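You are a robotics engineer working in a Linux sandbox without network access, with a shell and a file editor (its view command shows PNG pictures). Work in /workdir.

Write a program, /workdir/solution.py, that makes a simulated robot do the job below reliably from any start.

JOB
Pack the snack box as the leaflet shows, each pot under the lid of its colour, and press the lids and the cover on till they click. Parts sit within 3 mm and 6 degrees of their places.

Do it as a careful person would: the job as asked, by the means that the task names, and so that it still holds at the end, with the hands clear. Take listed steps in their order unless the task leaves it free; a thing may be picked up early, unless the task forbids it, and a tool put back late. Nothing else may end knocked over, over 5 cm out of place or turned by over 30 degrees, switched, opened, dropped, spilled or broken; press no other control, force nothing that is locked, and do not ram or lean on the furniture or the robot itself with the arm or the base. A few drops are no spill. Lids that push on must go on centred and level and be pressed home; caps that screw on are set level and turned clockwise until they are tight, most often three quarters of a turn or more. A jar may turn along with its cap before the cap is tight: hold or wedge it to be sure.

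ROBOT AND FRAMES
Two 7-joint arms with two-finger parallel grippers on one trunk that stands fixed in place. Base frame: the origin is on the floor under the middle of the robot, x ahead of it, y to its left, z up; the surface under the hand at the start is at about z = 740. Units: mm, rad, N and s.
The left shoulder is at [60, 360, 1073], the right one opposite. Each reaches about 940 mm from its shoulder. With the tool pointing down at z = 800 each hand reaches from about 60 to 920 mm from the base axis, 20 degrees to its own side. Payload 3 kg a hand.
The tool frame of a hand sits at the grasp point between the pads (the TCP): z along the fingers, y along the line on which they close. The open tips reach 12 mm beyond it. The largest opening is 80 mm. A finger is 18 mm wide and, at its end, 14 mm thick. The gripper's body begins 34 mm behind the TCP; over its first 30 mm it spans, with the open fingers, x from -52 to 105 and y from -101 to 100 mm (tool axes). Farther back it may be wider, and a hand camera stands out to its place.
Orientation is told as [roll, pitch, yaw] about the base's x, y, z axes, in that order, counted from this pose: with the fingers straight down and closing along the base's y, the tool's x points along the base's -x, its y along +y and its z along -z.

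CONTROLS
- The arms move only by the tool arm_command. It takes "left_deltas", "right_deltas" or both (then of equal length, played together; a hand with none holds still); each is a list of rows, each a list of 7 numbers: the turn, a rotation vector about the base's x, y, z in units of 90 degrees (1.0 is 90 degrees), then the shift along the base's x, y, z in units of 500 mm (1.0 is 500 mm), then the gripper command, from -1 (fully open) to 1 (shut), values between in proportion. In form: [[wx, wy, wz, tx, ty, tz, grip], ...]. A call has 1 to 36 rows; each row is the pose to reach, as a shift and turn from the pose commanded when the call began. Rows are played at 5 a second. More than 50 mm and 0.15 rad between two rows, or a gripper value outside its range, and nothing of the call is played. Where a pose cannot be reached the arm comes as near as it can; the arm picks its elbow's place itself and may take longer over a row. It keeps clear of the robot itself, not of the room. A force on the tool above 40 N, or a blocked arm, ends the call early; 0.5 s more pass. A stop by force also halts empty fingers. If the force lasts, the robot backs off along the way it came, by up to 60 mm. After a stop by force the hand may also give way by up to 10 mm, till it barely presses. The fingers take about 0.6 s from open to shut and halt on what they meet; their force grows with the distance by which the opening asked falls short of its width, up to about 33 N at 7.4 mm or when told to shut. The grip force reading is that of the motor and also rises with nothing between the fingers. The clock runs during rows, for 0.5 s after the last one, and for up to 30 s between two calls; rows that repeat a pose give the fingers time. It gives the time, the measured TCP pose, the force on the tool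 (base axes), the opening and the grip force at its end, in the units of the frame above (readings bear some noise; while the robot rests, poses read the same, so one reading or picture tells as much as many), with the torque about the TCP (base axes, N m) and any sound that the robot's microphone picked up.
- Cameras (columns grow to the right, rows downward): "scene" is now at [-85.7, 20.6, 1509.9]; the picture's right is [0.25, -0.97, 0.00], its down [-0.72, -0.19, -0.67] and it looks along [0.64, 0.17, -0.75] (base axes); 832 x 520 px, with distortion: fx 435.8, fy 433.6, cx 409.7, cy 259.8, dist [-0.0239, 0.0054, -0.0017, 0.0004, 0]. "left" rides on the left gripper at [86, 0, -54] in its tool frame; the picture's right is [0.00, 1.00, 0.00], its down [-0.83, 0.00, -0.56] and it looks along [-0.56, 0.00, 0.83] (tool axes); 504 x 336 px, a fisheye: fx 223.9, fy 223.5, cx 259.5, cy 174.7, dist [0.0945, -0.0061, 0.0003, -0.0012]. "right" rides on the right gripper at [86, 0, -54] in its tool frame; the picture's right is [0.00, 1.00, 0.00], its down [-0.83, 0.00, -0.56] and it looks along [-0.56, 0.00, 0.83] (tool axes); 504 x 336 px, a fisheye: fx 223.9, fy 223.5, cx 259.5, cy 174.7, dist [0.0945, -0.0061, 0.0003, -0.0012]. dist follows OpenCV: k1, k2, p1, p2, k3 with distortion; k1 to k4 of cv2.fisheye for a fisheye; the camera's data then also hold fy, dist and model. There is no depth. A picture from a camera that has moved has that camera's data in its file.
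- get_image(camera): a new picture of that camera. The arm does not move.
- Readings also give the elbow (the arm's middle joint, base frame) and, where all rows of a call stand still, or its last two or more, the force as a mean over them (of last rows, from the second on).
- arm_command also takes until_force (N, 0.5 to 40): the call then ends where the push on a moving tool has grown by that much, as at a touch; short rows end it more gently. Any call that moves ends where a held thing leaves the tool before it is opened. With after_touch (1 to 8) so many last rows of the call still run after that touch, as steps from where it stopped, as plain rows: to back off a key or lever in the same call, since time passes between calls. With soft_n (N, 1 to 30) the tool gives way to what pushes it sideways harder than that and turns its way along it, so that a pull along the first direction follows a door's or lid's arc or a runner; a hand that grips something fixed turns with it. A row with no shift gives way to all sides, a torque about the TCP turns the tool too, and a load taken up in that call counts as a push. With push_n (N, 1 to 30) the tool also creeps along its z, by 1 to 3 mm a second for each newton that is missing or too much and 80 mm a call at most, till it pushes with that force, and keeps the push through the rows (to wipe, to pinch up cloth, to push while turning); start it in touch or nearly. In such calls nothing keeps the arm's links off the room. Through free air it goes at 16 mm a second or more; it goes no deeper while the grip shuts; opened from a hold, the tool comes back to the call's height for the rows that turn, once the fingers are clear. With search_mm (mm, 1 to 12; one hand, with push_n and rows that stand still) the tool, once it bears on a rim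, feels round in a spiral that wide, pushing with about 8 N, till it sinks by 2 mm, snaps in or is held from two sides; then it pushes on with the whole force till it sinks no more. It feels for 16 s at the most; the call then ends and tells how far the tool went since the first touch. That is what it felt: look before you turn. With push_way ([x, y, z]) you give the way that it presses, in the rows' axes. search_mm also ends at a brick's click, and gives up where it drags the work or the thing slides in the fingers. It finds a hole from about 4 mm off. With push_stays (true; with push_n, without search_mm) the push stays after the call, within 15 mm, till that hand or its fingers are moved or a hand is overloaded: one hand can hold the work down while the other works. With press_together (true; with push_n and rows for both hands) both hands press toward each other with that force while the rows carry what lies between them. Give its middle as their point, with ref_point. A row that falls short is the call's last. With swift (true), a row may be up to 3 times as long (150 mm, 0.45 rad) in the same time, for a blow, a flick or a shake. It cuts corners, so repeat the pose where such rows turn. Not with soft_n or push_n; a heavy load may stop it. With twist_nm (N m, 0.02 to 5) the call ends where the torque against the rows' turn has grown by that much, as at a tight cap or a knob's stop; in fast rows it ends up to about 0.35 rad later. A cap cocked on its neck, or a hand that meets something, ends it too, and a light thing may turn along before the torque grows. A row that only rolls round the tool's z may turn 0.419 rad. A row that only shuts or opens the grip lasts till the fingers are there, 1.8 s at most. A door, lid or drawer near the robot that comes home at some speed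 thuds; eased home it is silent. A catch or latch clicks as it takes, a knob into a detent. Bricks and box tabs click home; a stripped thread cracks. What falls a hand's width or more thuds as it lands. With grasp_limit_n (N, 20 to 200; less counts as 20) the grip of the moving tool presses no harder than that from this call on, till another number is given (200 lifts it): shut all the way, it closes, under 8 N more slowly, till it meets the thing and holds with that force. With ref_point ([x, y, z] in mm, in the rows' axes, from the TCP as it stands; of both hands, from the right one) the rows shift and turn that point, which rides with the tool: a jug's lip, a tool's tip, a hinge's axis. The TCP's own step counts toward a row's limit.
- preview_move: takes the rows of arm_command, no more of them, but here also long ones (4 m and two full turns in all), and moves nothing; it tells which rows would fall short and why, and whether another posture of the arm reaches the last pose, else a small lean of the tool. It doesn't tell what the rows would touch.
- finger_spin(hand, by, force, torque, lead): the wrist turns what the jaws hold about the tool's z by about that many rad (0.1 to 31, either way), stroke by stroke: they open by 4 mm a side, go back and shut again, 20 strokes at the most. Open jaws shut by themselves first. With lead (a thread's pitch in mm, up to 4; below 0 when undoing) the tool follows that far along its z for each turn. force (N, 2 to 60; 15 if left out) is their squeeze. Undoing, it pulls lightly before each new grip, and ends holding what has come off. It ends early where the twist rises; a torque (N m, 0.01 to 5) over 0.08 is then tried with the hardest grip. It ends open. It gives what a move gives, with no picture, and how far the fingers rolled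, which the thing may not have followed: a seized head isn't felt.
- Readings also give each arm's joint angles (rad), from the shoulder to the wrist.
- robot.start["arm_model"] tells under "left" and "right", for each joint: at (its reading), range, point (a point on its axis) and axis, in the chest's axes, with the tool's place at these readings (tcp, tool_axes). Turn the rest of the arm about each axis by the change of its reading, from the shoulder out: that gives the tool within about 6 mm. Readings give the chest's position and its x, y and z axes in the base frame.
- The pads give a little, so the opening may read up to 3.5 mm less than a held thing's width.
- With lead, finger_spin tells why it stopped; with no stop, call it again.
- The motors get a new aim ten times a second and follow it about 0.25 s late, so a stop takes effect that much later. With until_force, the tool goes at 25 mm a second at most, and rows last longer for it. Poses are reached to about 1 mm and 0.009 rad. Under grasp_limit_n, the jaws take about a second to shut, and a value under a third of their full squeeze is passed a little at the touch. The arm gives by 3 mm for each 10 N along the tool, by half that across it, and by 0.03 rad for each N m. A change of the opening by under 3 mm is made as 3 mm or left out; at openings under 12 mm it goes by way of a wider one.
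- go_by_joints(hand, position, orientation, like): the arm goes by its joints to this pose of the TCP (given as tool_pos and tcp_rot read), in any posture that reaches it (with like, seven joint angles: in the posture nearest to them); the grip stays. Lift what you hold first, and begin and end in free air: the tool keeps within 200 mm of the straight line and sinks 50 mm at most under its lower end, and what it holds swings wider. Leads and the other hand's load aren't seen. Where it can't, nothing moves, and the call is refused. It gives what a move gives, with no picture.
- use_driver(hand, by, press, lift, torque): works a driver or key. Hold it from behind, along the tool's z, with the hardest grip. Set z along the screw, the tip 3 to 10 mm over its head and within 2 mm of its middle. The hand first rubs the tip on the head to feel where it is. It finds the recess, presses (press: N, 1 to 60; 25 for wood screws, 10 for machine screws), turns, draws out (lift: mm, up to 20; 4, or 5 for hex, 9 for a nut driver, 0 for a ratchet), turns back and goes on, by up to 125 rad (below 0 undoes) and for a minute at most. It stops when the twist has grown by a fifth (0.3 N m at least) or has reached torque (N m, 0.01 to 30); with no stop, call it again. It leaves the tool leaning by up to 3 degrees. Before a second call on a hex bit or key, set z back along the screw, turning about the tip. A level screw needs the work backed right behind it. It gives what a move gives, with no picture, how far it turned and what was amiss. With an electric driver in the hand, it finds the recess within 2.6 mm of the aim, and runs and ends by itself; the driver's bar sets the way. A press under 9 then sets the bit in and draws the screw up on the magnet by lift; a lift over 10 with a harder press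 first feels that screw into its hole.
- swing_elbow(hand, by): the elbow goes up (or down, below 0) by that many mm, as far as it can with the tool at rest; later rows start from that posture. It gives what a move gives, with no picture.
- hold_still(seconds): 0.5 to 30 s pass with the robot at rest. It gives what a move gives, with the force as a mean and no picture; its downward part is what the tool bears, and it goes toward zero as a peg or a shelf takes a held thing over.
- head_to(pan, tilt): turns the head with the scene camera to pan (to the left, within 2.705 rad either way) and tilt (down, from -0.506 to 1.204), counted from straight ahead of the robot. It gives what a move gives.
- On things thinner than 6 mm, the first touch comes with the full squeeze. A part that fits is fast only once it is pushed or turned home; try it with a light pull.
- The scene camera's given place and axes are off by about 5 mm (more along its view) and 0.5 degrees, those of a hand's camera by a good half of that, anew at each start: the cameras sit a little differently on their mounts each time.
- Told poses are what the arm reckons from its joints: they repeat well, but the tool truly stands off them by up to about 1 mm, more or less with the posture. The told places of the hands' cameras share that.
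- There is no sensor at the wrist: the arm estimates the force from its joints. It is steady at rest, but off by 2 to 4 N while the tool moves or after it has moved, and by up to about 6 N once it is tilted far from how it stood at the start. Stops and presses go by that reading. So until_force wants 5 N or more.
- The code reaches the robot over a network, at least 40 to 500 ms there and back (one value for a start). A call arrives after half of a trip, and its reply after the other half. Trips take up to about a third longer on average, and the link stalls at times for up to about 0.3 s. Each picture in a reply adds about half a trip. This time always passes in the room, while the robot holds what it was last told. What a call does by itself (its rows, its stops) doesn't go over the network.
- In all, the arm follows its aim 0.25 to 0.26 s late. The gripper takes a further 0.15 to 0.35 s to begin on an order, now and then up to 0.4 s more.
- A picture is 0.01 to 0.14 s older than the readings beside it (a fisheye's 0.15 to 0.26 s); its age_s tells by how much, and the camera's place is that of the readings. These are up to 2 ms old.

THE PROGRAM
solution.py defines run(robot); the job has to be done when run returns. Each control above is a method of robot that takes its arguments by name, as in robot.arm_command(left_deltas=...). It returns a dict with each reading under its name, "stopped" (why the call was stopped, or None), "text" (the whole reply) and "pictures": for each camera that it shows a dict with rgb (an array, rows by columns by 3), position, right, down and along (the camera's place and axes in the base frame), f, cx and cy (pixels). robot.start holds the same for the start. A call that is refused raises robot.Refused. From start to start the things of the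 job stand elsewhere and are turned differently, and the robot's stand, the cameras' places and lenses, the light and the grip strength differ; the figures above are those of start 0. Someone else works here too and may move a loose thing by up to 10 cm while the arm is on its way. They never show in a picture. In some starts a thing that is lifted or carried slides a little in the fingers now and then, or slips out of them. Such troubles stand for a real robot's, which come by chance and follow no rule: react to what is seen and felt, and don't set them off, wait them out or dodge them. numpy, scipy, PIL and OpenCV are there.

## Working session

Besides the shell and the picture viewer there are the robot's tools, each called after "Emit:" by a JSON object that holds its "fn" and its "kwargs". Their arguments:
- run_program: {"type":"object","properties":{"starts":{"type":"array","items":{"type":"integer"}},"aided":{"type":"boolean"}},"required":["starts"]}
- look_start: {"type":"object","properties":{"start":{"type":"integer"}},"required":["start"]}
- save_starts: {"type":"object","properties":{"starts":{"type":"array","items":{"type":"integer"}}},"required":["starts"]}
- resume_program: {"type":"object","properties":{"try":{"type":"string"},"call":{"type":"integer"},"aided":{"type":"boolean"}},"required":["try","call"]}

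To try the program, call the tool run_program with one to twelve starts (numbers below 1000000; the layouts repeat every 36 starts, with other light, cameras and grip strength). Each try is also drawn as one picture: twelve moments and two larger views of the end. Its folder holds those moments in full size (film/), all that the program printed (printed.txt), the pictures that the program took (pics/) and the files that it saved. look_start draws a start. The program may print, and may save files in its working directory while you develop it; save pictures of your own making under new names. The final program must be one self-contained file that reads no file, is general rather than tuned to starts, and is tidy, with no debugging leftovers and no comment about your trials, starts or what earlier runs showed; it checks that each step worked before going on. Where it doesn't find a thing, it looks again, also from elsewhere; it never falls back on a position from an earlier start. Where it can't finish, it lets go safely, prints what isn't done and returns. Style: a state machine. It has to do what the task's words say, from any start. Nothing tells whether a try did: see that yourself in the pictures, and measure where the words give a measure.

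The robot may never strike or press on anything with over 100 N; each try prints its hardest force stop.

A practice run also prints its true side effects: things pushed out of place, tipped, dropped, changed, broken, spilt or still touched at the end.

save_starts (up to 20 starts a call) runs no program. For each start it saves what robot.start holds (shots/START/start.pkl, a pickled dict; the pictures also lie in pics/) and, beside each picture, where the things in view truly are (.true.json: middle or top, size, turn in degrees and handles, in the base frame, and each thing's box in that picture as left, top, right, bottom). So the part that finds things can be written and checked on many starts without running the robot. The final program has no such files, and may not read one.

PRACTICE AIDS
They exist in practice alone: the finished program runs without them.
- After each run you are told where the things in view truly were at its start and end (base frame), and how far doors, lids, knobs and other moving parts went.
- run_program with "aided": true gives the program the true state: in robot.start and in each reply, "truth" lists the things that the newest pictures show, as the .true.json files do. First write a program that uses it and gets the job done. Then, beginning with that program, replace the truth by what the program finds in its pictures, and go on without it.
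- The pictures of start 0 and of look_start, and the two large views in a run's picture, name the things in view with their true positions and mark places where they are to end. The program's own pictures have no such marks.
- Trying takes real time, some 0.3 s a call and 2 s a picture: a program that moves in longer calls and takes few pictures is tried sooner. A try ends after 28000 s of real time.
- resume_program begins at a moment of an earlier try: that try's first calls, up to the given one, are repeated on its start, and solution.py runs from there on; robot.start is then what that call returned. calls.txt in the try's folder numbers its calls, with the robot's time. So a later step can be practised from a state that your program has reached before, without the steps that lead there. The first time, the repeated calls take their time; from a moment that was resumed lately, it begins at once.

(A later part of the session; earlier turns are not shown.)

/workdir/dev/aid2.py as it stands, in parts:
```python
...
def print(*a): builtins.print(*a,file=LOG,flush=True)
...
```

View /workdir/runs/023_start17/film.png

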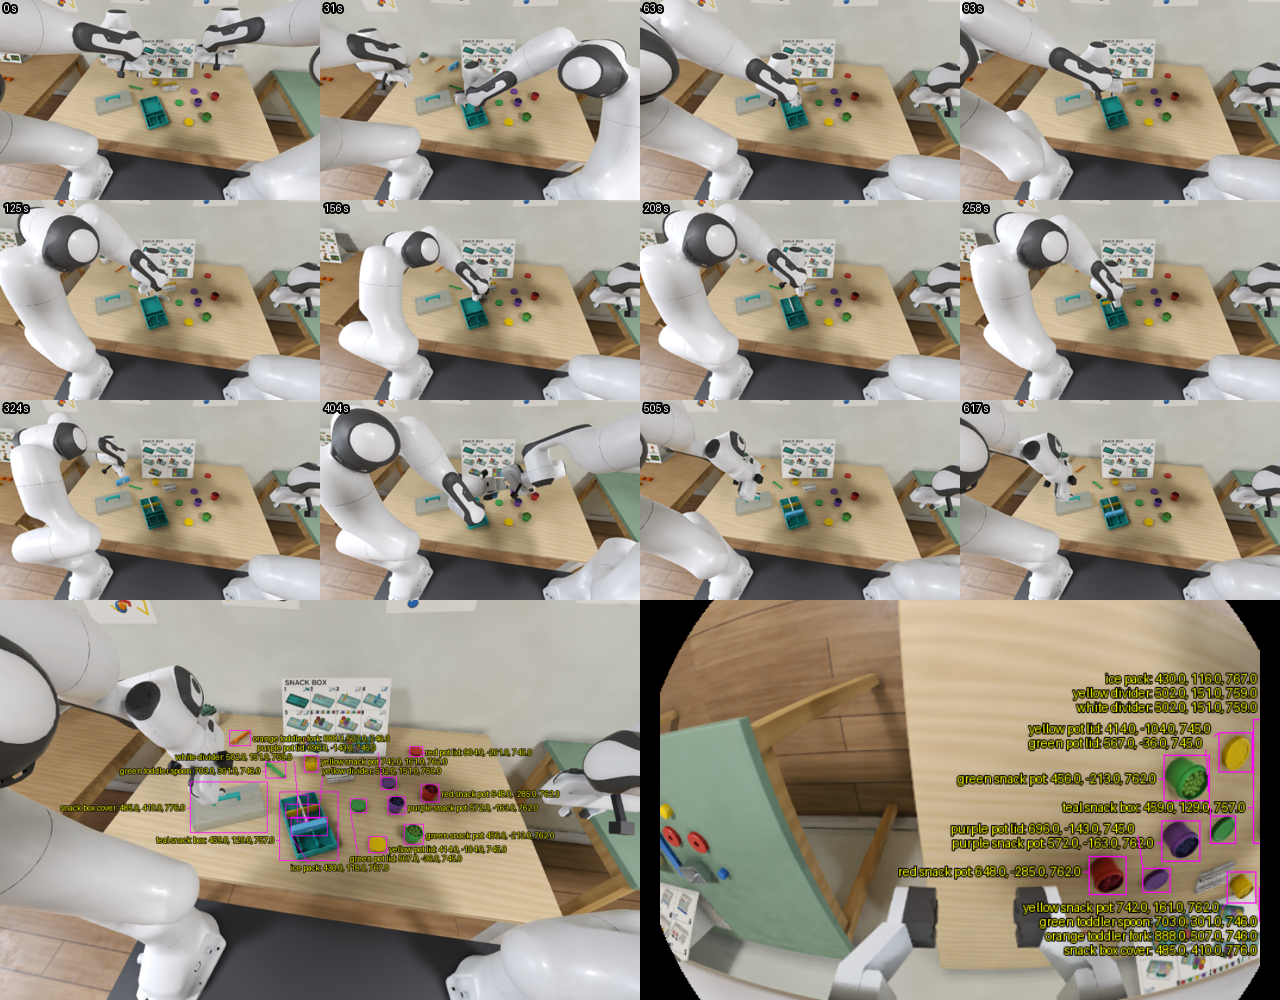

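```bash
cd /workdir && cp solution.py /tmp/sol_dev.py && cat > /tmp/probe.py <<'EOF'
def run(robot):
    s = robot.start
    print({k: v for k, v in s.items() if k.startswith('left')})
    r = robot.preview_move(left_deltas=[[0,0,0,0,0.05*i,0,0] for i in range(1,5)])
    print(r['text'][:600])
    for pos, like in (([570,360,1010],[0,0,0,2.3,0,0.85,0]), ([570,360,1010],None)):
        try:
            kw = dict(like=like) if like else {}
            r = robot.go_by_joints(hand='left', position=pos, orientation=[0,0,0], **kw)
            print('ok', r['left_joint angles'], r['left_tool_pos'], r['t']); break
        except robot.Refused as e: print('refused', e)
EOF
cp /tmp/probe.py solution.py; sed -n 250,262p runs/023_start12/log.txt | cut -c1-200
```

```text
    #196 l 7 d [0.0 0.0 0.0] -> [512.4 5.4 959.3] F [-3.4 1.8 0.6] w 59.7 J [-0.8 0.9 1.4]  
    #197 l 28 d [-93.3 439.7 44.9] -> [418.9 444.4 1003.6] F [-3.0 -0.4 1.5] w 59.7 J [-2.5 0.7 2.2]  
    #198 l 7 d [-19.0 75.3 -3.8] -> [400.1 519.8 1000.2] F [-0.6 1.2 -1.0] w 59.7 J [-2.6 0.7 2.2]  
    #199 r 23 d [33.7 4.0 -0.4] -> [480.1 0.3 960.0] F [0.8 0.5 1.8] w 22.2 J [-0.5 0.5 1.3]  
STAGE ice pack right #199 t443
    #200 r 22 d [90.0 -360.1 50.0] -> [570.0 -359.8 1010.5] F [-0.5 0.0 0.0] w 22.2 J [-1.6 0.5 1.7]  
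   REFUSED go_by_joints it found no way there; nothing moved
RECOVER ice pack right #202 t449
    #203 r 8 d [0.0 0.0 50.0] -> [570.1 -359.9 1060.1] F [0.3 0.2 -1.8] w 22.2 J [-1.9 0.3 2.0]  
STAGE ice pack right #203 t452
    #204 r 7 d [-0.1 -0.6 -50.2] -> [570.2 -360.2 1010.2] F [-0.2 0.0 -1.5] w 22.2 J [-1.9 0.1 1.9]  
   REFUSED go_by_joints it found no way there; nothing moved
RECOVER ice pack right #206 t455
```

Emit:
{"fn": "resume_program", "kwargs": {"try": "023_start17", "call": 191}}

```text
start 17: the program ran to its end; ended at 424 s after 2 calls; force stops 0; side effects: sb ice is still touched; picture: runs/024_start17/film.png
truly, at the start (base frame, mm): teal snack box middle [459.0, 129.0, 757.0], turned -153.0 degrees; white divider middle [691.0, 37.0, 759.0], turned -69.0 degrees; yellow divider middle [732.0, 53.0, 759.0], turned -69.0 degrees; ice pack middle [923.0, 385.0, 763.0], turned -118.0 degrees; green toddler spoon middle [673.0, 310.0, 746.0], turned -10.0 degrees; orange toddler fork middle [888.0, 507.0, 746.0], turned 64.0 degrees; red snack pot middle [648.0, -285.0, 762.0], turned -64.0 degrees; green snack pot middle [456.0, -213.0, 762.0], turned 70.0 degrees; yellow snack pot middle [742.0, 161.0, 762.0], turned -172.0 degrees; purple snack pot middle [572.0, -163.0, 762.0], turned -79.0 degrees; red pot lid middle [904.0, -261.0, 745.0], turned 52.0 degrees; green pot lid middle [567.0, -36.0, 745.0], turned 159.0 degrees; yellow pot lid middle [414.0, -104.0, 745.0], turned 7.0 degrees; purple pot lid middle [696.0, -143.0, 745.0], turned 140.0 degrees; snack box cover middle [494.0, 413.0, 776.0], turned -61.0 degrees; small drainer middle [711.0, 45.0, 746.0], turned -69.0 degrees
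truly, at the end (base frame, mm): teal snack box middle [459.0, 129.0, 757.0], turned -153.0 degrees; white divider middle [503.0, 151.0, 759.0], turned -153.0 degrees; yellow divider middle [503.0, 151.0, 759.0], turned -63.0 degrees; ice pack middle [482.0, 7.0, 954.0], turned 95.0 degrees; green toddler spoon middle [703.0, 301.0, 746.0], turned -37.0 degrees; orange toddler fork middle [888.0, 507.0, 746.0], turned 64.0 degrees; red snack pot middle [648.0, -285.0, 762.0], turned -64.0 degrees; green snack pot middle [456.0, -213.0, 762.0], turned 70.0 degrees; yellow snack pot middle [742.0, 161.0, 762.0], turned -172.0 degrees; purple snack pot middle [572.0, -163.0, 762.0], turned -79.0 degrees; red pot lid middle [904.0, -261.0, 745.0], turned 52.0 degrees; green pot lid middle [567.0, -36.0, 745.0], turned 159.0 degrees; yellow pot lid middle [414.0, -104.0, 745.0], turned 7.0 degrees; purple pot lid middle [696.0, -143.0, 745.0], turned 140.0 degrees; snack box cover middle [485.0, 410.0, 776.0], turned -64.0 degrees; small drainer middle [713.0, 46.0, 746.0], turned -70.0 degrees
{'left_tool_pos': [406.4, 291.3, 1004.5], 'left_tcp_rot': [0.319, -0.3, -1.604], 'left_contact_force': [-0.8, 0.0, -0.2], 'left_ft_torque': [-0.02, -0.36, 0.16], 'left_grip_width': 60.1, 'left_gripper_force': 0.0, 'left_joint angles': [0.651, -0.244, -0.648, 2.468, -2.859, -0.569, 1.365], 'left_elbow': [80.0, 407.1, 1396.0], 'left hand out of reach, approached as far as the arm can': 'row 17 (row 17: joint 5, 6 at its end (1 is at the shoulder); short by 9.0 mm and 0.07 rad)', "left joints allow a turn about the tool's z of": [4.887, -0.698]}
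left hand would fall short: row 1, 2, 3, 4 (row 1: joint 5, 6 at its end (1 is at the shoulder); short by 13.0 mm and 0.0 rad; another posture of the arm reaches the last pose)
ok [0.134, -0.042, -0.133, 2.286, -0.01, 0.892, 0.012] [569.6, 360.0, 1009.8] 423.5
```

```bash
cd /workdir && cat > solution.py <<'EOF'
import numpy as np
def run(robot):
    s = robot.start
    S = np.array([0,0,0,2.3,0,0.85,0])
    for h, y in (('right', -1), ('left', 1)):
        J = np.array(s[h + '_joint angles']); print(h, J)
        for k in range(4):
            for share in (1, 0.5, 0.25):
                try:
                    r = robot.go_by_joints(hand=h, position=[570, 360*y, 1010], orientation=[0,0,0], like=(J + share*(S-J)).tolist())
                    J = np.array(r[h + '_joint angles']); print(' ok', share, J, r['t']); break
                except robot.Refused as e: print(' refused', share)
            else:
                r = robot.swing_elbow(hand=h, by=300); J = np.array(r[h + '_joint angles']); print(' swing', J, r[h + '_elbow'])
            if abs(J[2]) < 0.5 and abs(J[4]) < 1: break
EOF
grep -n -E "REFUSED|UNWIND" runs/023_start12/log.txt | cut -c1-60 | head -20; sed -n 262,290p runs/023_start12/log.txt | grep "#" | cut -c1-140 | head -14
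```

```text
168:  UNWIND
256:   REFUSED go_by_joints it found no way there; nothing m
261:   REFUSED go_by_joints it found no way there; nothing m
266:   REFUSED go_by_joints it found no way there; nothing m
271:   REFUSED go_by_joints it found no way there; nothing m
276:   REFUSED go_by_joints it found no way there; nothing m
281:   REFUSED go_by_joints it found no way there; nothing m
289:  UNWIND
326:  UNWIND
403:  UNWIND
526:  UNWIND
614:  UNWIND
730:  UNWIND
RECOVER ice pack right #206 t455
    #207 r 8 d [0.0 0.0 50.0] -> [570.1 -360.6 1060.3] F [-0.2 1.0 -1.1] w 22.2 J [-1.9 0.3 2.0]  
STAGE ice pack right #207 t457
    #208 r 7 d [-0.2 0.3 -50.2] -> [570.0 -360.0 1009.4] F [0.3 0.7 -0.5] w 22.2 J [-1.9 0.1 1.9]  
RECOVER ice pack right #210 t460
    #211 r 8 d [0.0 0.0 50.0] -> [570.0 -360.0 1060.3] F [-0.3 -1.1 0.4] w 22.2 J [-1.9 0.3 2.0]  
STAGE ice pack right #211 t463
    #212 r 7 d [0.1 0.0 -49.6] -> [570.0 -360.7 1010.0] F [0.2 -1.5 -0.7] w 22.2 J [-1.8 0.1 1.9]  
RECOVER ice pack right #214 t466
    #215 r 8 d [0.0 0.0 50.0] -> [570.0 -360.2 1060.3] F [0.4 0.8 -1.1] w 22.2 J [-1.9 0.3 2.0]  
STAGE ice pack right #215 t469
    #216 r 7 d [0.0 0.6 -50.1] -> [569.7 -359.8 1010.4] F [0.2 -0.9 0.5] w 22.2 J [-1.9 0.1 1.9]  
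RECOVER ice pack right #218 t472
    #219 r 8 d [0.0 0.0 50.0] -> [570.3 -359.5 1060.3] F [-0.4 -0.9 -1.7] w 22.2 J [-1.9 0.3 2.0]  
```

Emit:
{"fn": "resume_program", "kwargs": {"try": "023_start12", "call": 200}}

```text
start 12: the program ran to its end; ended at 458 s after 4 calls; force stops 0; side effects: sb ice is still touched; picture: runs/025_start12/film.png
truly, at the start (base frame, mm): teal snack box middle [512.0, 128.0, 757.0], turned 108.0 degrees; white divider middle [663.0, 24.0, 759.0], turned -102.0 degrees; yellow divider middle [706.0, 15.0, 759.0], turned -102.0 degrees; ice pack middle [747.0, 235.0, 763.0], turned -2.0 degrees; green toddler spoon middle [635.0, 448.0, 746.0], turned -24.0 degrees; orange toddler fork middle [824.0, 463.0, 746.0], turned 25.0 degrees; red snack pot middle [492.0, -56.0, 762.0], turned 103.0 degrees; green snack pot middle [753.0, -201.0, 762.0], turned 69.0 degrees; yellow snack pot middle [456.0, -144.0, 762.0], turned -141.0 degrees; purple snack pot middle [398.0, -253.0, 762.0], turned 120.0 degrees; red pot lid middle [706.0, -312.0, 745.0], turned -8.0 degrees; green pot lid middle [683.0, -116.0, 745.0], turned 2.0 degrees; yellow pot lid middle [885.0, -175.0, 745.0], turned 60.0 degrees; purple pot lid middle [561.0, -240.0, 745.0], turned 79.0 degrees; snack box cover middle [482.0, 425.0, 776.0], turned 75.0 degrees; small drainer middle [684.0, 20.0, 746.0], turned -102.0 degrees
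truly, at the end (base frame, mm): teal snack box middle [512.0, 127.0, 757.0], turned 108.0 degrees; white divider middle [528.0, 80.0, 759.0], turned -72.0 degrees; yellow divider middle [527.0, 80.0, 759.0], turned -162.0 degrees; ice pack middle [527.0, -359.0, 991.0], turned 90.0 degrees; green toddler spoon middle [635.0, 448.0, 746.0], turned -24.0 degrees; orange toddler fork middle [824.0, 463.0, 746.0], turned 25.0 degrees; red snack pot middle [492.0, -58.0, 762.0], turned 104.0 degrees; green snack pot middle [753.0, -201.0, 762.0], turned 69.0 degrees; yellow snack pot middle [456.0, -144.0, 762.0], turned -141.0 degrees; purple snack pot middle [398.0, -253.0, 762.0], turned 120.0 degrees; red pot lid middle [706.0, -312.0, 745.0], turned -8.0 degrees; green pot lid middle [683.0, -116.0, 745.0], turned 2.0 degrees; yellow pot lid middle [885.0, -175.0, 745.0], turned 60.0 degrees; purple pot lid middle [561.0, -240.0, 745.0], turned 79.0 degrees; snack box cover middle [482.0, 425.0, 776.0], turned 75.0 degrees; small drainer middle [684.0, 20.0, 746.0], turned -102.0 degrees
right [-1.597  0.497  1.681  2.251 -0.588  1.031  0.422]
 refused 1
 ok 0.5 [-0.583 -0.045  0.581  2.283  0.028  0.895 -0.017] 450.7
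 ok 1 [-0.241 -0.04   0.243  2.285  0.007  0.895 -0.003] 452.5
left [-2.595  0.737  2.164  2.663 -0.689  1.07   0.094]
 ok 1 [-7.900e-02 -3.800e-02  7.900e-02  2.281e+00 -2.000e-03  9.010e-01
  2.000e-03] 457.5
```

```bash
cd /workdir && cat src/f_plan.py
```

```text
# ---------------------------------------------------------------- planning

PITCHES = (0, 0.26, -0.26, 0.52, -0.52, 0.72, -0.72)
Aim = Enum("Aim", "PACK STAGE PASS DRAG FEEL")      # to its seat, a better spot, the other hand; nearer; which way up


@dataclass(eq=False)
class Grasp:
    tool: np.ndarray        # the tool in the part's frame as the fingers come down
    held: np.ndarray        # and once they have shut and drawn the part into line
    width: float
    openings: tuple         # roomiest first
    cost: float
    plain: bool = False     # good for setting the part into the box
    stands: bool = False    # good for setting it upright on the table

    def twin(self, twin):
        return replace(self, tool=twin @ self.tool, held=twin @ self.held)


@dataclass(eq=False)
class Pick:
    arm: Reach
    grasp: Grasp
    opening: float
    aim: Aim
    cost: float


def standing(part, held):
    """The twin with which a hand that holds the part so can stand it on the table, or None."""
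    twin = max(part.kind.twins, key=lambda twin: -(twin @ held)[2, 2])
    tool = twin @ held
    return twin if tool[2, 2] < -0.7 and apply(tool, BODY_SKIN)[:, 2].min() > 2 else None


def grasps_of(part):
    """The ways to grip a part, leaving out those that its twins give."""
    kind, result = part.kind, []
    for rest in kind.rests:
        upright = rest is kind.rests[0]
        back = inverse(resting(part.shape, rest.turn, 0))
        slants = [(0, 0)]
        if kind is DIVIDER and upright:
            slants += [(0, side * roll) for side in (1, -1) for roll in (0.07, 0.14, 0.2, 0.26)]
        elif kind in (ICE, CUTLERY):
            slants += [(side * skew, 0) for side in (1, -1) for skew in (0.45, 0.8)]
        for (rank, along), pitch, flip, (skew, roll) in itertools.product(
                enumerate(rest.alongs), PITCHES, spins(2), slants):
            if skew and abs(pitch) < 0.5 or roll and pitch:
                continue
            turn = flip @ pose(turn=(PI + pitch) * Y) @ pose(-3.5 * Z)
            height = max(rest.pads - 4 * (pitch != 0 and rest.pads > 30) + 10 * abs(roll),
                         (1 if rest.pads < 5 else 2) - apply(turn, TIP.points)[:, 2].min())
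            pads = back @ pose((along, 0, height))
            need = rest.width / np.cos(skew) + 18 * abs(np.tan(skew)) + 20 * abs(roll)
            unseen = kind is DIVIDER and inverse(pads @ turn)[0, 3] < -8
            result.append(Grasp(pads @ pose(turn=skew * Z + roll * X) @ turn, pads @ turn, rest.width,
                                tuple(min(need + spare, 80) for spare in (22, 14, 8, 5)),
                                0.5 * rank + 4 * abs(pitch) + 10 * abs(skew) + 40 * abs(roll) + 3 * unseen,
                                upright and not skew and (not pitch or kind is DIVIDER),
                                standing(part, pads @ turn) is not None))
    return result


class World:
    """The things as far as they are known, and the geometry of handling them."""

    def __init__(self, arms):
        self.arms = arms
        self.box = Thing("box", box_shape())
        self.leaflet = Thing("leaflet", leaflet_shape())
        self.drainer = Thing("drainer", drainer_shape())
        self.parts = packing_list()
        self.things = [self.box, self.leaflet, self.drainer] + self.parts
        self.grasps = {part: grasps_of(part) for part in self.parts}

    def other(self, arm):
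        return next(other for other in self.arms if other is not arm)

    def known(self, but=None):
        return [thing for thing in self.things if thing is not but and thing.at is not None]

    def solids(self, but=None):
        return [pair for thing in self.known(but) for pair in thing.solids()]

    def move_box(self, at):
        for part in self.parts:
            if part.packed:
                part.at = at @ inverse(self.box.at) @ part.at
        self.box.at = at

    def seat(self, part):
        """Where the part has to go: its place in the box, shifted with the part that it fits onto."""
        seat, base = self.box.at @ part.seat, part.base
        if base is None or not base.packed or part.clicked:
            return seat
        shift = level(apply(base.at, base.shape.top) - apply(self.box.at @ base.seat, base.shape.top))
        return pose(shift / 2 if part.kind is DIVIDER else shift) @ seat

    def misfit(self, part):
        """How far the part is off its place, as a share of the 3 mm and 6 degrees allowed."""
        off = inverse(self.box.at @ part.seat) @ part.at
        angle = lean(off[:3, 2]) if part.kind.round else min(norm(turn_of(off @ twin)) for twin in part.kind.twins)
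        return max(norm(apply(off, part.shape.middle) - part.shape.middle) / 3, angle / np.radians(6))

    # ---- room

    def gap(self, points, but=None):
        """The least distance, up to 30 mm, from the points to any thing but one."""
        least, low, high = 30.0, points.min(0) - 30, points.max(0) + 30
        for thing in self.known(but):
            corners = apply(thing.at, thing.shape.corners)
            if (corners.max(0) > low).all() and (corners.min(0) < high).all():
                near = ((points < corners.max(0) + 30) & (points > corners.min(0) - 30)).all(1)
                least = solid_gap(points[near], thing.solids(), least)
        return least

    def room(self, tool, opening, but=None):
        """The hand's least distance from things on its way straight down to that pose."""
        points = apply(tool, hand_skin(opening))
        if points[:, 2].min() < TABLE + 0.5:
            return -9
        least = self.gap(points, but)
        return least if least < -2 else min(least, self.gap(np.vstack([points + up * Z for up in (9, 20, 36, 60)]), but))

    def route(self, arm, start, goal, points):
        """Stops that take the points (in the tool's frame) up, over all things and down to the goal."""
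        best = -np.inf, None
        for inward, height in itertools.product((0, 90, 180), range(780, 1041, 20)):
            ends = [raised(at, max(0, height - at[2, 3])) for at in (start, goal)]
            vias = [pose(inward * unit(level(arm.shoulder - at[:3, 3]))) @ at for at in ends
                    if inward and arm.slack(at) < 200]
            poses = arm.course(ends[0], vias + ends[1:], 30)
            least = min(min(self.gap(swept), swept[:, 2].min() - TABLE) for swept in (apply(at, points) for at in poses))
            if least > best[0] + 2 and min(map(arm.slack, ends)) > -5:
                best = least, ends[:1] + vias + ends[1:]
            if best[0] >= 18:
                break
        return (best[1] or []) + [goal]

    # ---- grasps

    def seating(self, part, arm, held):
        """The cost and the twin with which the arm, holding the part so, sets it in best."""
        twins = np.array(part.kind.twins)
        tools = self.seat(part) @ twins @ held
        costs = np.where(lean(-tools[:, :3, 2]) < 0.8, arm.strain(tools) + cramp(arm.slack(tools), 25), np.inf)
        best = np.inf, None
        for index in np.argsort(costs):
            if costs[index] >= best[0]:
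                break
            room = self.room(tools[index], part.kind.release - 3, part)
            if room > -1.8 and costs[index] + cramp(room, 4) < best[0]:
                best = costs[index] + cramp(room, 4), twins[index]
        return best

    def options(self, part, at, plain):
        """The grasps of the part at that pose that an arm reaches, cheapest first: (cost, arm, grasp, twin)."""
        grasps = [grasp for grasp in self.grasps[part] if grasp.plain or not plain]
        tools = at @ np.array(part.kind.twins) @ np.array([grasp.tool for grasp in grasps])[:, None]
        tilt = np.abs(tools[..., 2, 1])
        own = np.where((tools[..., 2, 2] < -0.68) & (tilt < 0.6), [[grasp.cost] for grasp in grasps] + 8 * tilt, np.inf)
        costs = np.array([own + arm.strain(tools) for arm in self.arms])
        for side, index, twin in zip(*np.unravel_index(np.argsort(costs, axis=None), costs.shape)):
            if np.isinf(costs[side, index, twin]):
                return
            yield costs[side, index, twin], self.arms[side], grasps[index], part.kind.twins[twin]

    def opening_for(self, part, grasp):
        """The cost of the room round that grasp, and the opening that gives most of it."""
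        best, least = (np.inf, None), -1.8 if self.misfit(part) < 4 else 1
        for opening in grasp.openings:
            room = self.room(part.at @ grasp.tool, opening)
            if room > least and cramp(room, 7) < best[0]:
                best = cramp(room, 7), opening
            if room >= (opening - grasp.openings[-1]) / 2 + 2 or room < -8:
                break
        return best

    def direct_pick(self, part):
        """The best grasp with which one arm takes the part from where it is to its seat."""
        best, least, seatings = None, np.inf, {}
        for cost, arm, grasp, twin in self.options(part, part.at, True):
            if cost > least - 1:
                break
            if (arm, grasp) not in seatings:
                seatings[arm, grasp] = self.seating(part, arm, grasp.held)[0]
            if cost + seatings[arm, grasp] < least - 0.5:
                extra, opening = self.opening_for(part, grasp.twin(twin))
                if cost + extra + seatings[arm, grasp] < least:
                    least = cost + extra + seatings[arm, grasp]
                    best = Pick(arm, grasp.twin(twin), opening, Aim.PACK, cost + extra)
        return best

    def pick(self, part):
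        """The best grasp of the part: one that packs it, else one that brings it nearer to that."""
        if part.unsure:
            return self.touch(part, Aim.FEEL) or self.touch(part, Aim.DRAG)
        best = self.direct_pick(part)
        for cost, arm, grasp, twin in self.options(part, part.at, False):
            aim, cost = (Aim.STAGE, cost + 8) if grasp.stands else (Aim.PASS, cost + 25)
            if best and cost > best.cost + (17 if aim is Aim.PASS else 0):
                break
            if best is None or cost < best.cost:
                extra, opening = self.opening_for(part, grasp.twin(twin))
                if cost + extra < (best.cost if best else np.inf) and (
                        aim is Aim.STAGE or self.partner(part, self.other(arm), grasp.held, grasp.width)):
                    best = Pick(arm, grasp.twin(twin), opening, aim, cost + extra)
        return best or self.touch(part, Aim.DRAG)

    def touch(self, part, aim):
        """The best way for the shut fingertips to bear on the top of a part."""
        arm = min(self.arms, key=lambda arm: norm(arm.shoulder - part.middle))
        outward = heading(part.middle - arm.shoulder)
        spot = apply(part.at, -8 * X) if part.kind is CUTLERY else part.middle
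        spot[2] = apply(part.at, part.shape.corners)[:, 2].max()
        slants = (0, 0.25, 0.45) if aim is Aim.FEEL else (0, 0.25, 0.45, 0.6, 0.75)
        best, least = None, np.inf
        for slant, aside, twist in itertools.product(slants, (0, 0.3, -0.3, 0.6, -0.6), np.arange(-2.6, 2.7, 0.2)):
            tool = arm.posed(spot, np.sin(slant) * bearing(outward + aside) - np.cos(slant) * Z, twist)
            tips = apply(tool, np.vstack([apply(at, TIP.points) for at in finger_poses(0)]))
            tool = pose(spot - tips[tips[:, 2] < tips[:, 2].min() + 1].mean(0)) @ tool
            cost = arm.strain(tool) + 3 * slant
            if cost < least:
                room = self.room(tool, 0, part)
                if room > 1 and cost + cramp(room, 8) < least:
                    least, tool = cost + cramp(room, 8), inverse(part.at) @ tool
                    best = Pick(arm, Grasp(tool, tool, 0, (0,), 0), 0, aim, least)
        return best

    def drag_way(self, part, arm, tool):
        """A free way along the table that ends with room round the part and within easy reach."""
        own, hand = apply(part.at, part.shape.skin), apply(tool, hand_skin(0))
        start = min(0, self.gap(own, part))

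        def merit(way):
            free = min(min(self.gap(own + share * way, part) - start, self.gap(hand + share * way, part) - 2)
                       for share in np.linspace(0.2, 1, 5))
            far = norm(level(part.middle + way - arm.shoulder))
            return (40 * min(free, 0) + 3 * self.gap(own + way, part) - max(far - 700, 380 - (part.middle + way)[0], 0)
                    - 0.1 * norm(way) - 1000 * (arm.slack(pose(way) @ tool) < 0))

        along = heading(part.at[:3, 0])
        return max((length * bearing(along + turn * PI / 12) for length in (40, 70, 100, 140) for turn in range(24)),
                   key=merit)

    def staging(self, part, arm, held):
        """The nearest free pose at which the arm can set the part down so that it is easy to pack."""
        spots = grid((400, 721), (-420, 561), 35)
        twin = standing(part, held)
        if twin is None:
            return None
        upright = resting(part.shape, pose()) @ twin
        best, before = (np.inf, None), part.at
        for spot in spots[np.argsort(norm(spots - level(arm.at[:3, 3])))]:
            for spin in spins(8):
                part.at = pose(spot) @ spin @ upright
                tool = part.at @ held
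                if arm.strain(tool) > 3 or self.gap(apply(part.at, part.shape.skin), part) < 25:
                    continue
                if self.room(tool, 70, part) > 10:
                    pick = self.direct_pick(part)
                    if pick and pick.cost < best[0]:
                        best = pick.cost, part.at
            if best[0] < 4:
                break
        part.at = before
        return best[1]

    def partner(self, part, taker, held, width):
        """A plain grasp with which the taker gets the part from the hand that holds it so."""
        giver, best = hand_solids(held, width + 14), (np.inf, None)
        for grasp in self.grasps[part]:
            if not grasp.plain or grasp.cost > best[0] or not np.allclose(grasp.tool, grasp.held):
                continue
            if part.kind is DIVIDER and self.seating(part, taker, grasp.held)[1] is None:
                continue
            for twin in part.kind.twins:
                way = np.vstack([apply(backed(twin @ grasp.held, back), hand_skin(grasp.openings[1])) for back in (0, 25)])
                gap = solid_gap(way, giver)
                if gap > 4 and grasp.cost + cramp(gap, 20) < best[0]:
                    best = grasp.cost + cramp(gap, 20), grasp.twin(twin)
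        return best[1]

    def meetings(self, giver, held, taken):
        """Poses of the part in mid-air at which both hands reach it, the easiest first."""
        taker = self.other(giver)
        across = unit((backed(taken, 150) - backed(held, 150))[:3, 3])
        middle = (held + taken)[:3, 3] / 2
        aligned = inverse(frame(middle, across, unit(np.cross(across, (0.3, 0.5, 0.8)))))
        found = []
        for yaw, roll, x in itertools.product((0, 0.4, -0.4), np.arange(0, 2 * PI, PI / 12), (480, 560)):
            at = pose((x, 0, 960), yaw * Z) @ pose(turn=roll * Y) @ pose(turn=(giver.sign + 1) * PI / 2 * Z) @ aligned
            cost = sum(arm.strain(at @ tool) + lean(-(at @ tool)[:3, 2]) ** 4 / 2
                       for arm, tool in ((giver, held), (taker, taken)))
            if cost < 20:
                found.append((cost, at))
        return [at for _, at in sorted(found, key=lambda entry: entry[0])]
```

```bash
cd /workdir && cat src/b_parts.py; cat src/g_find.py
```

```text
# ---------------------------------------------------------------- the things

def span(half):
    return -half, half


def spins(count):
    return [pose(turn=2 * PI * k / count * Z) for k in range(count)]


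def skin(solid, spacing):
    """Points all over the surface of a solid, about `spacing` apart."""
    axes = [np.linspace(a, b, int((b - a) / spacing + 1.99)) for a, b in zip(solid.low, solid.high)]
    points = np.stack(np.meshgrid(*axes), -1).reshape(-1, 3)
    points = points[np.abs(solid.gap(points)) < 0.7 * spacing]
    for _ in range(3):
        heights = points @ solid.planes[:, :3].T + solid.planes[:, 3]
        points = points - solid.planes[heights.argmax(1), :3] * heights.max(1, keepdims=True)
    return points


class Shape:
    """`solids` make the coloured outline; `bulk` is what stands in the way."""

    def __init__(self, colour, solids, bulk=None):
        self.colour = colour
        self.solids = [Solid(points) for points in solids]
        self.bulk = self.solids if bulk is None else [Solid(points) for points in bulk]
        corners = np.vstack(solids)
        self.middle = (corners.min(0) + corners.max(0)) / 2
        self.radius = norm(corners - self.middle).max()
        self.top = corners[:, 2].max() * Z
        self.corners = np.vstack([solid.points for solid in self.bulk])
        self.skin = np.vstack([skin(solid, 8) for solid in self.bulk])
        inner = np.vstack([s.middle + (skin(s, 6) - s.middle) * np.clip(1 - 5 / (s.high - s.low), 0.2, 0.9)
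                           for s in self.solids])
        marks = [inner[0]]
        while len(marks) < 28:
            marks.append(inner[norm(inner[:, None] - marks).min(1).argmax()])
        self.marks = np.array(marks)


def resting(shape, turn, floor=TABLE):
    """The pose at that turn with its middle over the origin and its lowest point on the floor."""
    at = turn @ pose(-shape.middle)
    return raised(at, floor - apply(at, shape.corners)[:, 2].min())


def box_shape():
    """The box: its x runs toward the cutlery bay."""
    outside = [lathe((3.7, 0), (5.2, 1.5), (5.2, 18.7), (4.7, 19.8), (3.7, 20.2), half=(114.3, 61.2)),
               lathe((4.2, 17), (4.2, 26.2), (3.7, 27.2), (2.7, 27.7), half=(112.5, 59.45))]
    bulk = [block(span(120), span(67), (0, 4))]
    for side in (-1, 1):
        bulk += [block(sorted((113 * side, 117 * side)), span(64), (0, 30)),
                 block(span(117), sorted((60 * side, 64 * side)), (0, 30))]
    bulk += [block((x, x + 4), span(60), (0, 30)) for x in (15, 43)]
    bulk += [block((52, 108), (y - 3, y + 3), (0, 28)) for y in (6, -46)]
    return Shape("teal", outside, bulk)


def divider_shape(colour, half, bridge):
    wings = [block(sorted((2.5 * side, half * side)), span(2.05), (0, 30), 0.5) for side in (-1, 1)]
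    return Shape(colour, wings + [block(span(8), span(2.05), bridge, 0.5)])


def cutlery_shape(colour, *head):
    return Shape(colour, [block((-57, 18), span(7), (0, 12), 3.2), block((16, 24), span(4.5), (5, 8))] + list(head))


def cover_shape():
    """Only the handle has a colour."""
    handle = [block(span(49.9), span(8.75), (60.5, 73), 3.9)]
    handle += [block(sorted((36.6 * side, 47.3 * side)), span(7.5), (44.2, 65)) for side in (-1, 1)]
    return Shape("teal", handle, handle + [block(span(120.5), span(67.5), (0, 44.2))])


@dataclass
class Rest:
    """A way in which a part can lie, its long axis along x, and how it is gripped then."""
    turn: np.ndarray
    pads: float             # height of the middle of the pads
    width: float            # between the pads
    alongs: tuple = (0,)    # where along x it may be gripped, best first


@dataclass(eq=False)
class Kind:
    """How a sort of part is handled. Its long axis is its x, and upright it stands on z = 0."""
    rests: list             # upright first
    twins: list             # turns that leave it the same
    entry: float            # how far above its seat it comes to the mouth
    hover: float            # how far above its seat the aim is taken
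    release: float          # the opening that lets go of it in the box
    round: bool = False
    clicks: bool = False


def bar_rests(upright, on_side, alongs):
    return [Rest(pose(turn=quarters * PI / 2 * X), *grip, alongs)
            for quarters, grip in ((0, upright), (1, on_side), (3, on_side), (2, upright))]


OVER = pose(turn=PI * X)
HALF_TURNS = spins(2) + [raised(spin @ OVER, 46.1) for spin in spins(2)]
DIVIDER = Kind(bar_rests((23, 4), (4, 30), (0, 16, -16, 34, -34, 48, -48)), spins(2), 31, 45, 12)
ICE = Kind(bar_rests((39, 22.5), (14, 46), (0, 20, -20, 42, -42))[:2], HALF_TURNS, 27, 45, 30)
CUTLERY = Kind([Rest(pose(), 11.5, 14, (-16, -24, -6, -34, -46, 8))], spins(1), 8, 40, 18.5)
POT = Kind([Rest(pose(), 41, 54, (0, 3)), Rest(OVER, 34, 48), Rest(pose(turn=1.48 * Y), 25, 52, (-9, 9))],
           spins(48), 31, 62, 59, round=True)
LID = Kind([Rest(pose(), 10.5, 55.5, (0, 3)), Rest(OVER, 10.5, 55.5)], spins(48), 9, 50, 61, round=True, clicks=True)
COVER = Kind([Rest(pose(), 66, 18)], spins(2), 36, 50, 40, clicks=True)


@dataclass(eq=False)
class Thing:
    name: str
    shape: Shape
    kind: Kind = None
    seat: np.ndarray = None         # its place in the frame of the box
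    base: "Thing" = None            # the part that it fits onto
    at: np.ndarray = None           # where it is, if that is known
    packed: bool = False
    clicked: bool = False
    tumbled: bool = False           # it may lie any way up
    unsure: bool = False            # pictures can't tell which way up
    tries: int = 0

    @property
    def middle(self):
        return apply(self.at, self.shape.middle)

    def solids(self):
        return [] if self.at is None else [(solid, self.at) for solid in self.shape.bulk]


def packing_list():
    """The parts in the order of the leaflet."""
    across = PI / 2 * Z
    bowl = lathe((1, 9.1), (0.85, 6.4), (0.4, 3.7)) * (19.9, 11.4, 1) + (36.3, 0, 0)
    tines = [block((34, 56.8), (y - 2.3, y + 2.3), (4.6, 7.6), 0.8) for y in (-8.6, 0, 8.6)]
    white = Thing("white divider", divider_shape("white", 63.5, (0, 15)), DIVIDER, pose((-49, 0, 4)))
    parts = [
        white,
        Thing("yellow divider", divider_shape("yellow", 59.5, (15, 30)), DIVIDER, pose((-49, 0, 4), across), white),
        Thing("ice pack", Shape("blue", [block(span(58.5), span(11.3), (0, 46.1), 5.5)]), ICE,
              pose((31, 0, 4), across)),
        Thing("spoon", cutlery_shape("green", bowl), CUTLERY, pose((64, 0, 28), across)),
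        Thing("fork", cutlery_shape("orange", block((22, 38), span(10.9), (4.6, 7.6), 1), *tines), CUTLERY,
              pose((96, 0, 28), across)),
    ]
    cells = {"red": (-82, 31), "green": (-16, 31), "yellow": (-82, -31), "purple": (-16, -31)}
    cup = [lathe((21, 0), (23, 2), (25.6, 36)), lathe((27, 35), (27, 36.4), (23.5, 44))]
    disc = [lathe((27.6, 0), (27.6, 9.3), (26.8, 10.2))]
    pots = [Thing(f"{colour} pot", Shape(colour, cup), POT, pose((*cell, 4))) for colour, cell in cells.items()]
    lids = [Thing(f"{pot.shape.colour} lid", Shape(pot.shape.colour, disc), LID, raised(pot.seat, 37), pot)
            for pot in pots]
    return parts + pots + lids + [Thing("cover", cover_shape(), COVER, pose((0, 0, 18)))]


def leaflet_shape():
    """The leaflet's board, leaning back toward its x."""
    return Shape("white", [apply(pose(turn=0.43 * Y), block((0, 5), span(215), (0, 310)))])


def drainer_shape():
    return Shape("white", [block(span(50), span(35), (0, 13))])


SHADE = Solid(block(span(113), span(60), (0, 36)))     # down in the box a pot's wall shows no colour


class Finder:
    """Keeps the poses in the world up to date from pictures."""

    def __init__(self, world):
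        self.world = world

    def peers(self, thing):
        return [other for other in self.world.known(thing) if other.shape.colour == thing.shape.colour]

    def fit(self, thing, guess, views, doubt=FLAT, reaches=WIDE, screens=(), **options):
        if thing.kind and thing.kind.round and abs(guess[2, 2]) > 0.9:
            doubt = (*doubt[:5], 1e-3)
            box = self.world.box
            if norm((guess - box.at @ thing.seat)[:3, 3]) < 15:
                screens, options["vivid"] = [*screens, (SHADE, box.at)], True
        peers = [(solid, peer.at) for peer in self.peers(thing) for solid in peer.shape.solids
                 if thing.kind is not COVER]
        return fit(thing.shape, guess, views, self.world.solids(thing) + list(screens), peers, doubt, reaches, **options)

    def refit(self, thing, views, doubt=FLAT, reaches=WIDE, screens=()):
        """Measures a thing anew, if it still is where it was."""
        result = self.fit(thing, thing.at, views, doubt, reaches, screens, axes=turned(heading(thing.at[:3, 0]) * Z))
        if result.good:
            thing.at = result.at
        return result

    def anchor(self, views, screens=()):
        """Measures the box and pins the cameras to it, so that what else they show is measured from the box."""
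        box = self.world.box
        views[0].doubt = np.full(6, 1e-5)
        result = self.fit(box, box.at, views, ANCHOR, WIDE, screens)
        if result.good:
            self.world.move_box(result.at)
            for view, camera in zip(views, result.cameras):
                view.at, view.doubt = camera, views[0].doubt
        return result.good

    def plainest(self, thing, guess, views, doubts, margin, **options):
        """Fits a thing within each of the doubts; a later one counts only if it fits clearly better."""
        best = self.fit(thing, guess, views, doubts[0], **options)
        for doubt in doubts[1:]:
            result = self.fit(thing, guess, views, doubt, (24,) + WIDE, **options)
            if result.support > best.support + margin:
                best = result
        return best

    def in_hand(self, part, held, view, doubts):
        """The tool's pose in the part's frame after the part may have slid or turned, and how sure that is."""
        result = self.plainest(part, view.tool @ inverse(held), [view], doubts, 0.12, axes=view.tool[:3, :3], even=True)
        return inverse(result.at) @ view.tool if result.good else held, result.support

    def in_box(self, part, views):
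        """Measures a part that has been set into the box. False if it isn't there."""
        guess = self.world.seat(part)
        doubts = SLOTTED if part.kind is DIVIDER else SEATED, PERCHED
        result = self.plainest(part, guess, views, doubts, 0.25, axes=guess[:3, :3])
        if result.good:
            rise = (result.at - guess)[2, 3]
            part.at = raised(result.at, -rise * (abs(rise) < 2.5))
        return result.good

    def score(self, thing, result, views):
        marks = apply(result.at, thing.shape.marks)
        return result.support * agreement(marks, views, thing.shape.colour).mean() ** 0.5 * (result.count >= 20)

    def locate(self, thing, views, near=None):
        """Searches the views for a thing, all over the table or near a place."""
        world, shape, kind = self.world, thing.shape, thing.kind
        rivals = self.peers(thing) + [other for other in world.known(thing) if other is world.leaflet
                                      or other.kind is COVER and shape.colour == "white"]
        views = [view.without([] if kind is COVER and thing.tumbled else rivals) for view in views]
        spots = grid((280, 1080), (-600, 760), 9 if kind else 15)
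        if near is not None:
            spots = spots[norm(spots - level(near)) < 220]
        turns = [pose()] if not thing.tumbled else [rest.turn for rest in kind.rests]
        turns = [spin @ turn for turn in turns for spin in spins(1 if kind and kind.round and abs(turn[2, 2]) > 0.9 else 36)]
        table = TABLE + 4 * (kind is DIVIDER and not thing.tumbled)
        best = 0.0, None
        for floors, doubt in [([table], FLAT)] + [(TABLE + np.array([4, 18, 32, 48]), FREE)] * thing.tumbled:
            starts = [resting(shape, turn, floor) for turn in turns for floor in floors]
            for guess in guesses(shape, starts, spots, views, 10 if thing.tumbled else 5):
                close = closest(views, apply(guess, shape.middle))
                result = self.fit(thing, guess, close, doubt)
                score = self.score(thing, result, close) - 0.1 * (doubt is FREE)
                if score > best[0] and apply(result.at, shape.corners)[:, 2].min() > TABLE - 3:
                    best = score, result.at
            if best[0] > 0.65:
                break
        thing.at = best[1] if best[0] > 0.45 else None
        thing.unsure = kind is LID and thing.tumbled and thing.at is not None and abs(thing.at[2, 2]) > 0.98
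        return thing.at is not None

    def locate_box(self, views):
        """Finds the box; if it was known, it is taken to be the same way round."""
        box, before = self.world.box, self.world.box.at
        found = self.locate(box, views)
        if before is not None:
            at, box.at = box.at, before
            if found:
                self.world.move_box(max((at @ spin for spin in spins(2)), key=lambda way: way[:3, 0] @ before[:3, 0]))
        return found

    def locate_white(self, views):
        """White tells little on a bright table, but that divider stands beside the yellow one in the drainer."""
        world, (white, yellow) = self.world, self.world.parts[:2]
        best = 0.35, None, None
        for side in (1, -1) if yellow.at is not None else ():
            world.drainer.at = yellow.at @ pose((0, 21.75 * side, -4))
            guess = yellow.at @ pose(43.5 * side * Y)
            close = closest(views, apply(guess, white.shape.middle))
            result = self.fit(white, guess, close, (2, 2, 0.3, 0.002, 0.002, 0.02), NARROW)
            if self.score(white, result, close) > best[0]:
                best = self.score(white, result, close), result.at, world.drainer.at
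        _, white.at, world.drainer.at = best

    def search(self, part, views, near):
        """Finds a lost part, upright or any other way up."""
        white, yellow = self.world.parts[:2]
        if part is white and not white.tumbled and self.locate(yellow, views, near):
            self.locate_white(views)
        if part.at is None and not self.locate(part, views, near) and not part.tumbled:
            part.tumbled = True
            part.tumbled = self.locate(part, views, near)

    def locate_all(self, views):
        """Large things first, so that they hide their own colour from the search for small ones."""
        for kind in (POT, COVER, ICE, LID, CUTLERY, DIVIDER):
            for part in self.world.parts[1:]:
                if part.kind is kind and part.at is None:
                    self.locate(part, views)
        if self.world.parts[0].at is None:
            self.locate_white(views)
```

```bash
cd /workdir && python3 dev/sum.py 023_start0 023_start24; n=$(grep -n "^RECOVER" runs/023_start0/log.txt | sed -n 2p | cut -d: -f1); sed -n "$((n-12)),$((n+3))p" runs/023_start0/log.txt | cut -c1-200
```

```text
023_start0 
  wd: sur PAl 0 DROP rec fin PAllean1 -0 han ins 25 23 3 3 rec fin PAl unw -0 ins 0 -0 0.12 
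  yd: PAl -0 DROP rec fin loc+100/99 loc+100/99 PAllean13 0 han unw ins 24 22 3 3 rec fin loc+ PAl unw -1 ins 30 15 0 0 0.09 
  ip: PAl 0 DROP rec fin loc+84/83 loc+83/83 PAllean22 0 han sta unw 1 fin loc+ PAl unw -0 ins 1 0.39 
  spo: DRllean43 dra -0 fin loc+ STllean41 0 sta -0 fin loc+ PAl 0 DROP rec fin loc+15/165 loc+12/165 PAllean12 -0 ins 2 0.57 
  for: PAl -0 DROP rec fin loc+0/180 loc+0/180 PAl 0 ins 2 0.52 
  rp: STr -0 sta -0 fin unw loc+ PAl 0 DROP rec fin loc+180/180 loc+180/180 PAl -0 han sta -1 fin loc+ PAl -0 ins -0 0.13 
  pp: PAl -0 DROP rec fin unw loc+0/0 loc+0/0 PAl -0 ins 0 0.20 
  gl: STr 0 sta -0 fin loc+ PAl 0 DROP rec fin loc+180/0 loc+0/0 FEl fee 1 PAl 0 ins 2 pre 2 snap@22.2 0.38 
  pl: PAl -0 DROP rec fin loc+0/0 loc+180/0 FEr fee 1 PAl -0 SLIP rec fin loc+180/0 loc+180/0 FEr fee 1 PAl 0 ins 2 pre 2 snap@19.4 0.18 
  cov: PAl ins INSPECT spoon False misfit 0.87 true [2.5 0.0 0.0] yaw 1 tilt 180 
  spo: DRl unw dra -0 fin loc- loc+23/158 loc+22/158 PAllean22 0 ins -0 0.40 
  cov: PAl ins INSPECT fork False misfit 0.92 true [1.8 -1.1 0.0] yaw 0 tilt 180 INSPECT red lid False misfit 0.80 true [0.8 -2.6 0.0] yaw 0 tilt 0 
  rl: PAl 0 nud -0 0.19 
  cov: PAl ins PAl 0 DROP rec fin loc+19/19 loc+19/19 PAllean19 0 ins 1 pre 2 snap@22.5 0.33 
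  Non: fin real 1713 cpu 108
023_start24 
  wd: sur loc- loc- PAl -0 DROP rec fin PAl -0 ins 2 2 0.14 
  yd: PAl -0 DROP rec fin loc+90/90 loc+90/90 DRl dra -0 STOP#135(the force on the tool pa) fin loc+90/90 loc+90/90 PAr -0 han unw ins 3 3 0.10 
  spo: STllean30 0 sta 12 fin loc- loc+1/0 loc+1/0 PAllean1 -1 DROP rec fin loc+17/156 loc+17/156 PAllean17 0 ins 0 unw 0.11 
  for: fin loc- loc- loc+ PAl fin loc+ PAl -0 ins -0 0.47 
  rp: PAr 0 DROP rec fin loc+0/0 loc+0/0 PAr 0 ins -0 0.37 
  rl: STrlean15 1 sta 0 fin loc+ PAr -0 DROP rec fin loc+0/0 loc+180/0 FEr fee 1 PAr 0 ins 5 pre 2 snap@25.8 BAD 1.41 PAllean1 0 nud 0 0.41 
  gl: PAr 0 DROP rec fin loc+180/0 loc+180/0 FEr fee 1 PAr -0 ins 1 pre 2 snap@17.3 0.47 
  yl: PAr -0 DROP rec fin loc+180/0 loc+180/0 FEr fee 1 PAr 0 ins 2 pre 2 snap@15.9 0.36 
  pl: PAr -0 DROP rec fin loc+0/0 loc+180/0 FEr fee 1 PAr 0 ins 2 pre 2 snap@19.0 0.43 
  cov: PAl ins PAl -0 DROP rec fin loc+17/17 loc+17/17 PAllean17 0 ins 2 pre 2 snap@19.9 0.16 
  Non: fin real 1336 cpu 58
    #98 r 30 d [-0.0 -0.0 -0.7] -> [621.2 259.6 793.0] F [-0.7 -1.4 0.7] w 4.1 J [0.9 1.2 -0.1]  
    #99 r 22 d [0.1 -0.0 -31.4] -> [621.2 259.1 791.8] F [-0.8 -0.6 0.7] w 4.1 J [0.9 1.2 -0.1] STOP row 5  the force on the tool changed b 
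  LOW 23.0
    #100 r 30 d [-0.0 -0.0 -0.7] -> [620.4 259.1 790.5] F [-1.4 -0.5 2.1] w 4.1 J [0.9 1.2 -0.1]  
    #101 r 21 d [0.2 0.0 -29.2] -> [621.7 259.6 772.1] F [-1.4 0.0 3.3] w 4.1 J [0.9 1.2 -0.1] STOP row 17 the force on the tool changed b 
  LOW 3.3
    #102 r 9 d [0.0 0.0 -17.3] -> [621.7 259.3 772.2] F [-1.1 -2.0 3.7] w 4.1 J [0.9 1.2 -0.1] STOP row 6  the force on the tool changed b 
  LOW 3.4
    #103 r 7 d [0.0 0.0 0.0] -> [620.9 259.7 773.0] F [-0.9 0.5 5.2] w 11.8 J [0.9 1.2 -0.1]  
    #104 r 7 d [0.0 0.0 40.0] -> [621.2 260.0 810.6] F [-0.1 -2.3 1.7] w 11.8 J [0.9 1.1 -0.1]  
CHECK white divider right #104 t225
    #105 r 7 d [0.0 0.0 23.3] -> [620.2 258.8 825.3] F [0.8 -0.5 0.8] w 11.8 J [0.9 1.4 -0.3]  
RECOVER white divider right #105 t226
    #106 r 8 d [0.0 0.0 50.0] -> [621.5 258.4 876.0] F [0.8 -2.0 -0.4] w 11.8 J [0.9 1.3 -0.3]  
    #107 r 7 d [0.0 0.0 0.0] -> [621.5 258.3 876.0] F [1.0 -2.1 -0.5] w 79.9 J [0.9 1.3 -0.3]  
FIND white divider right #107 t231
```

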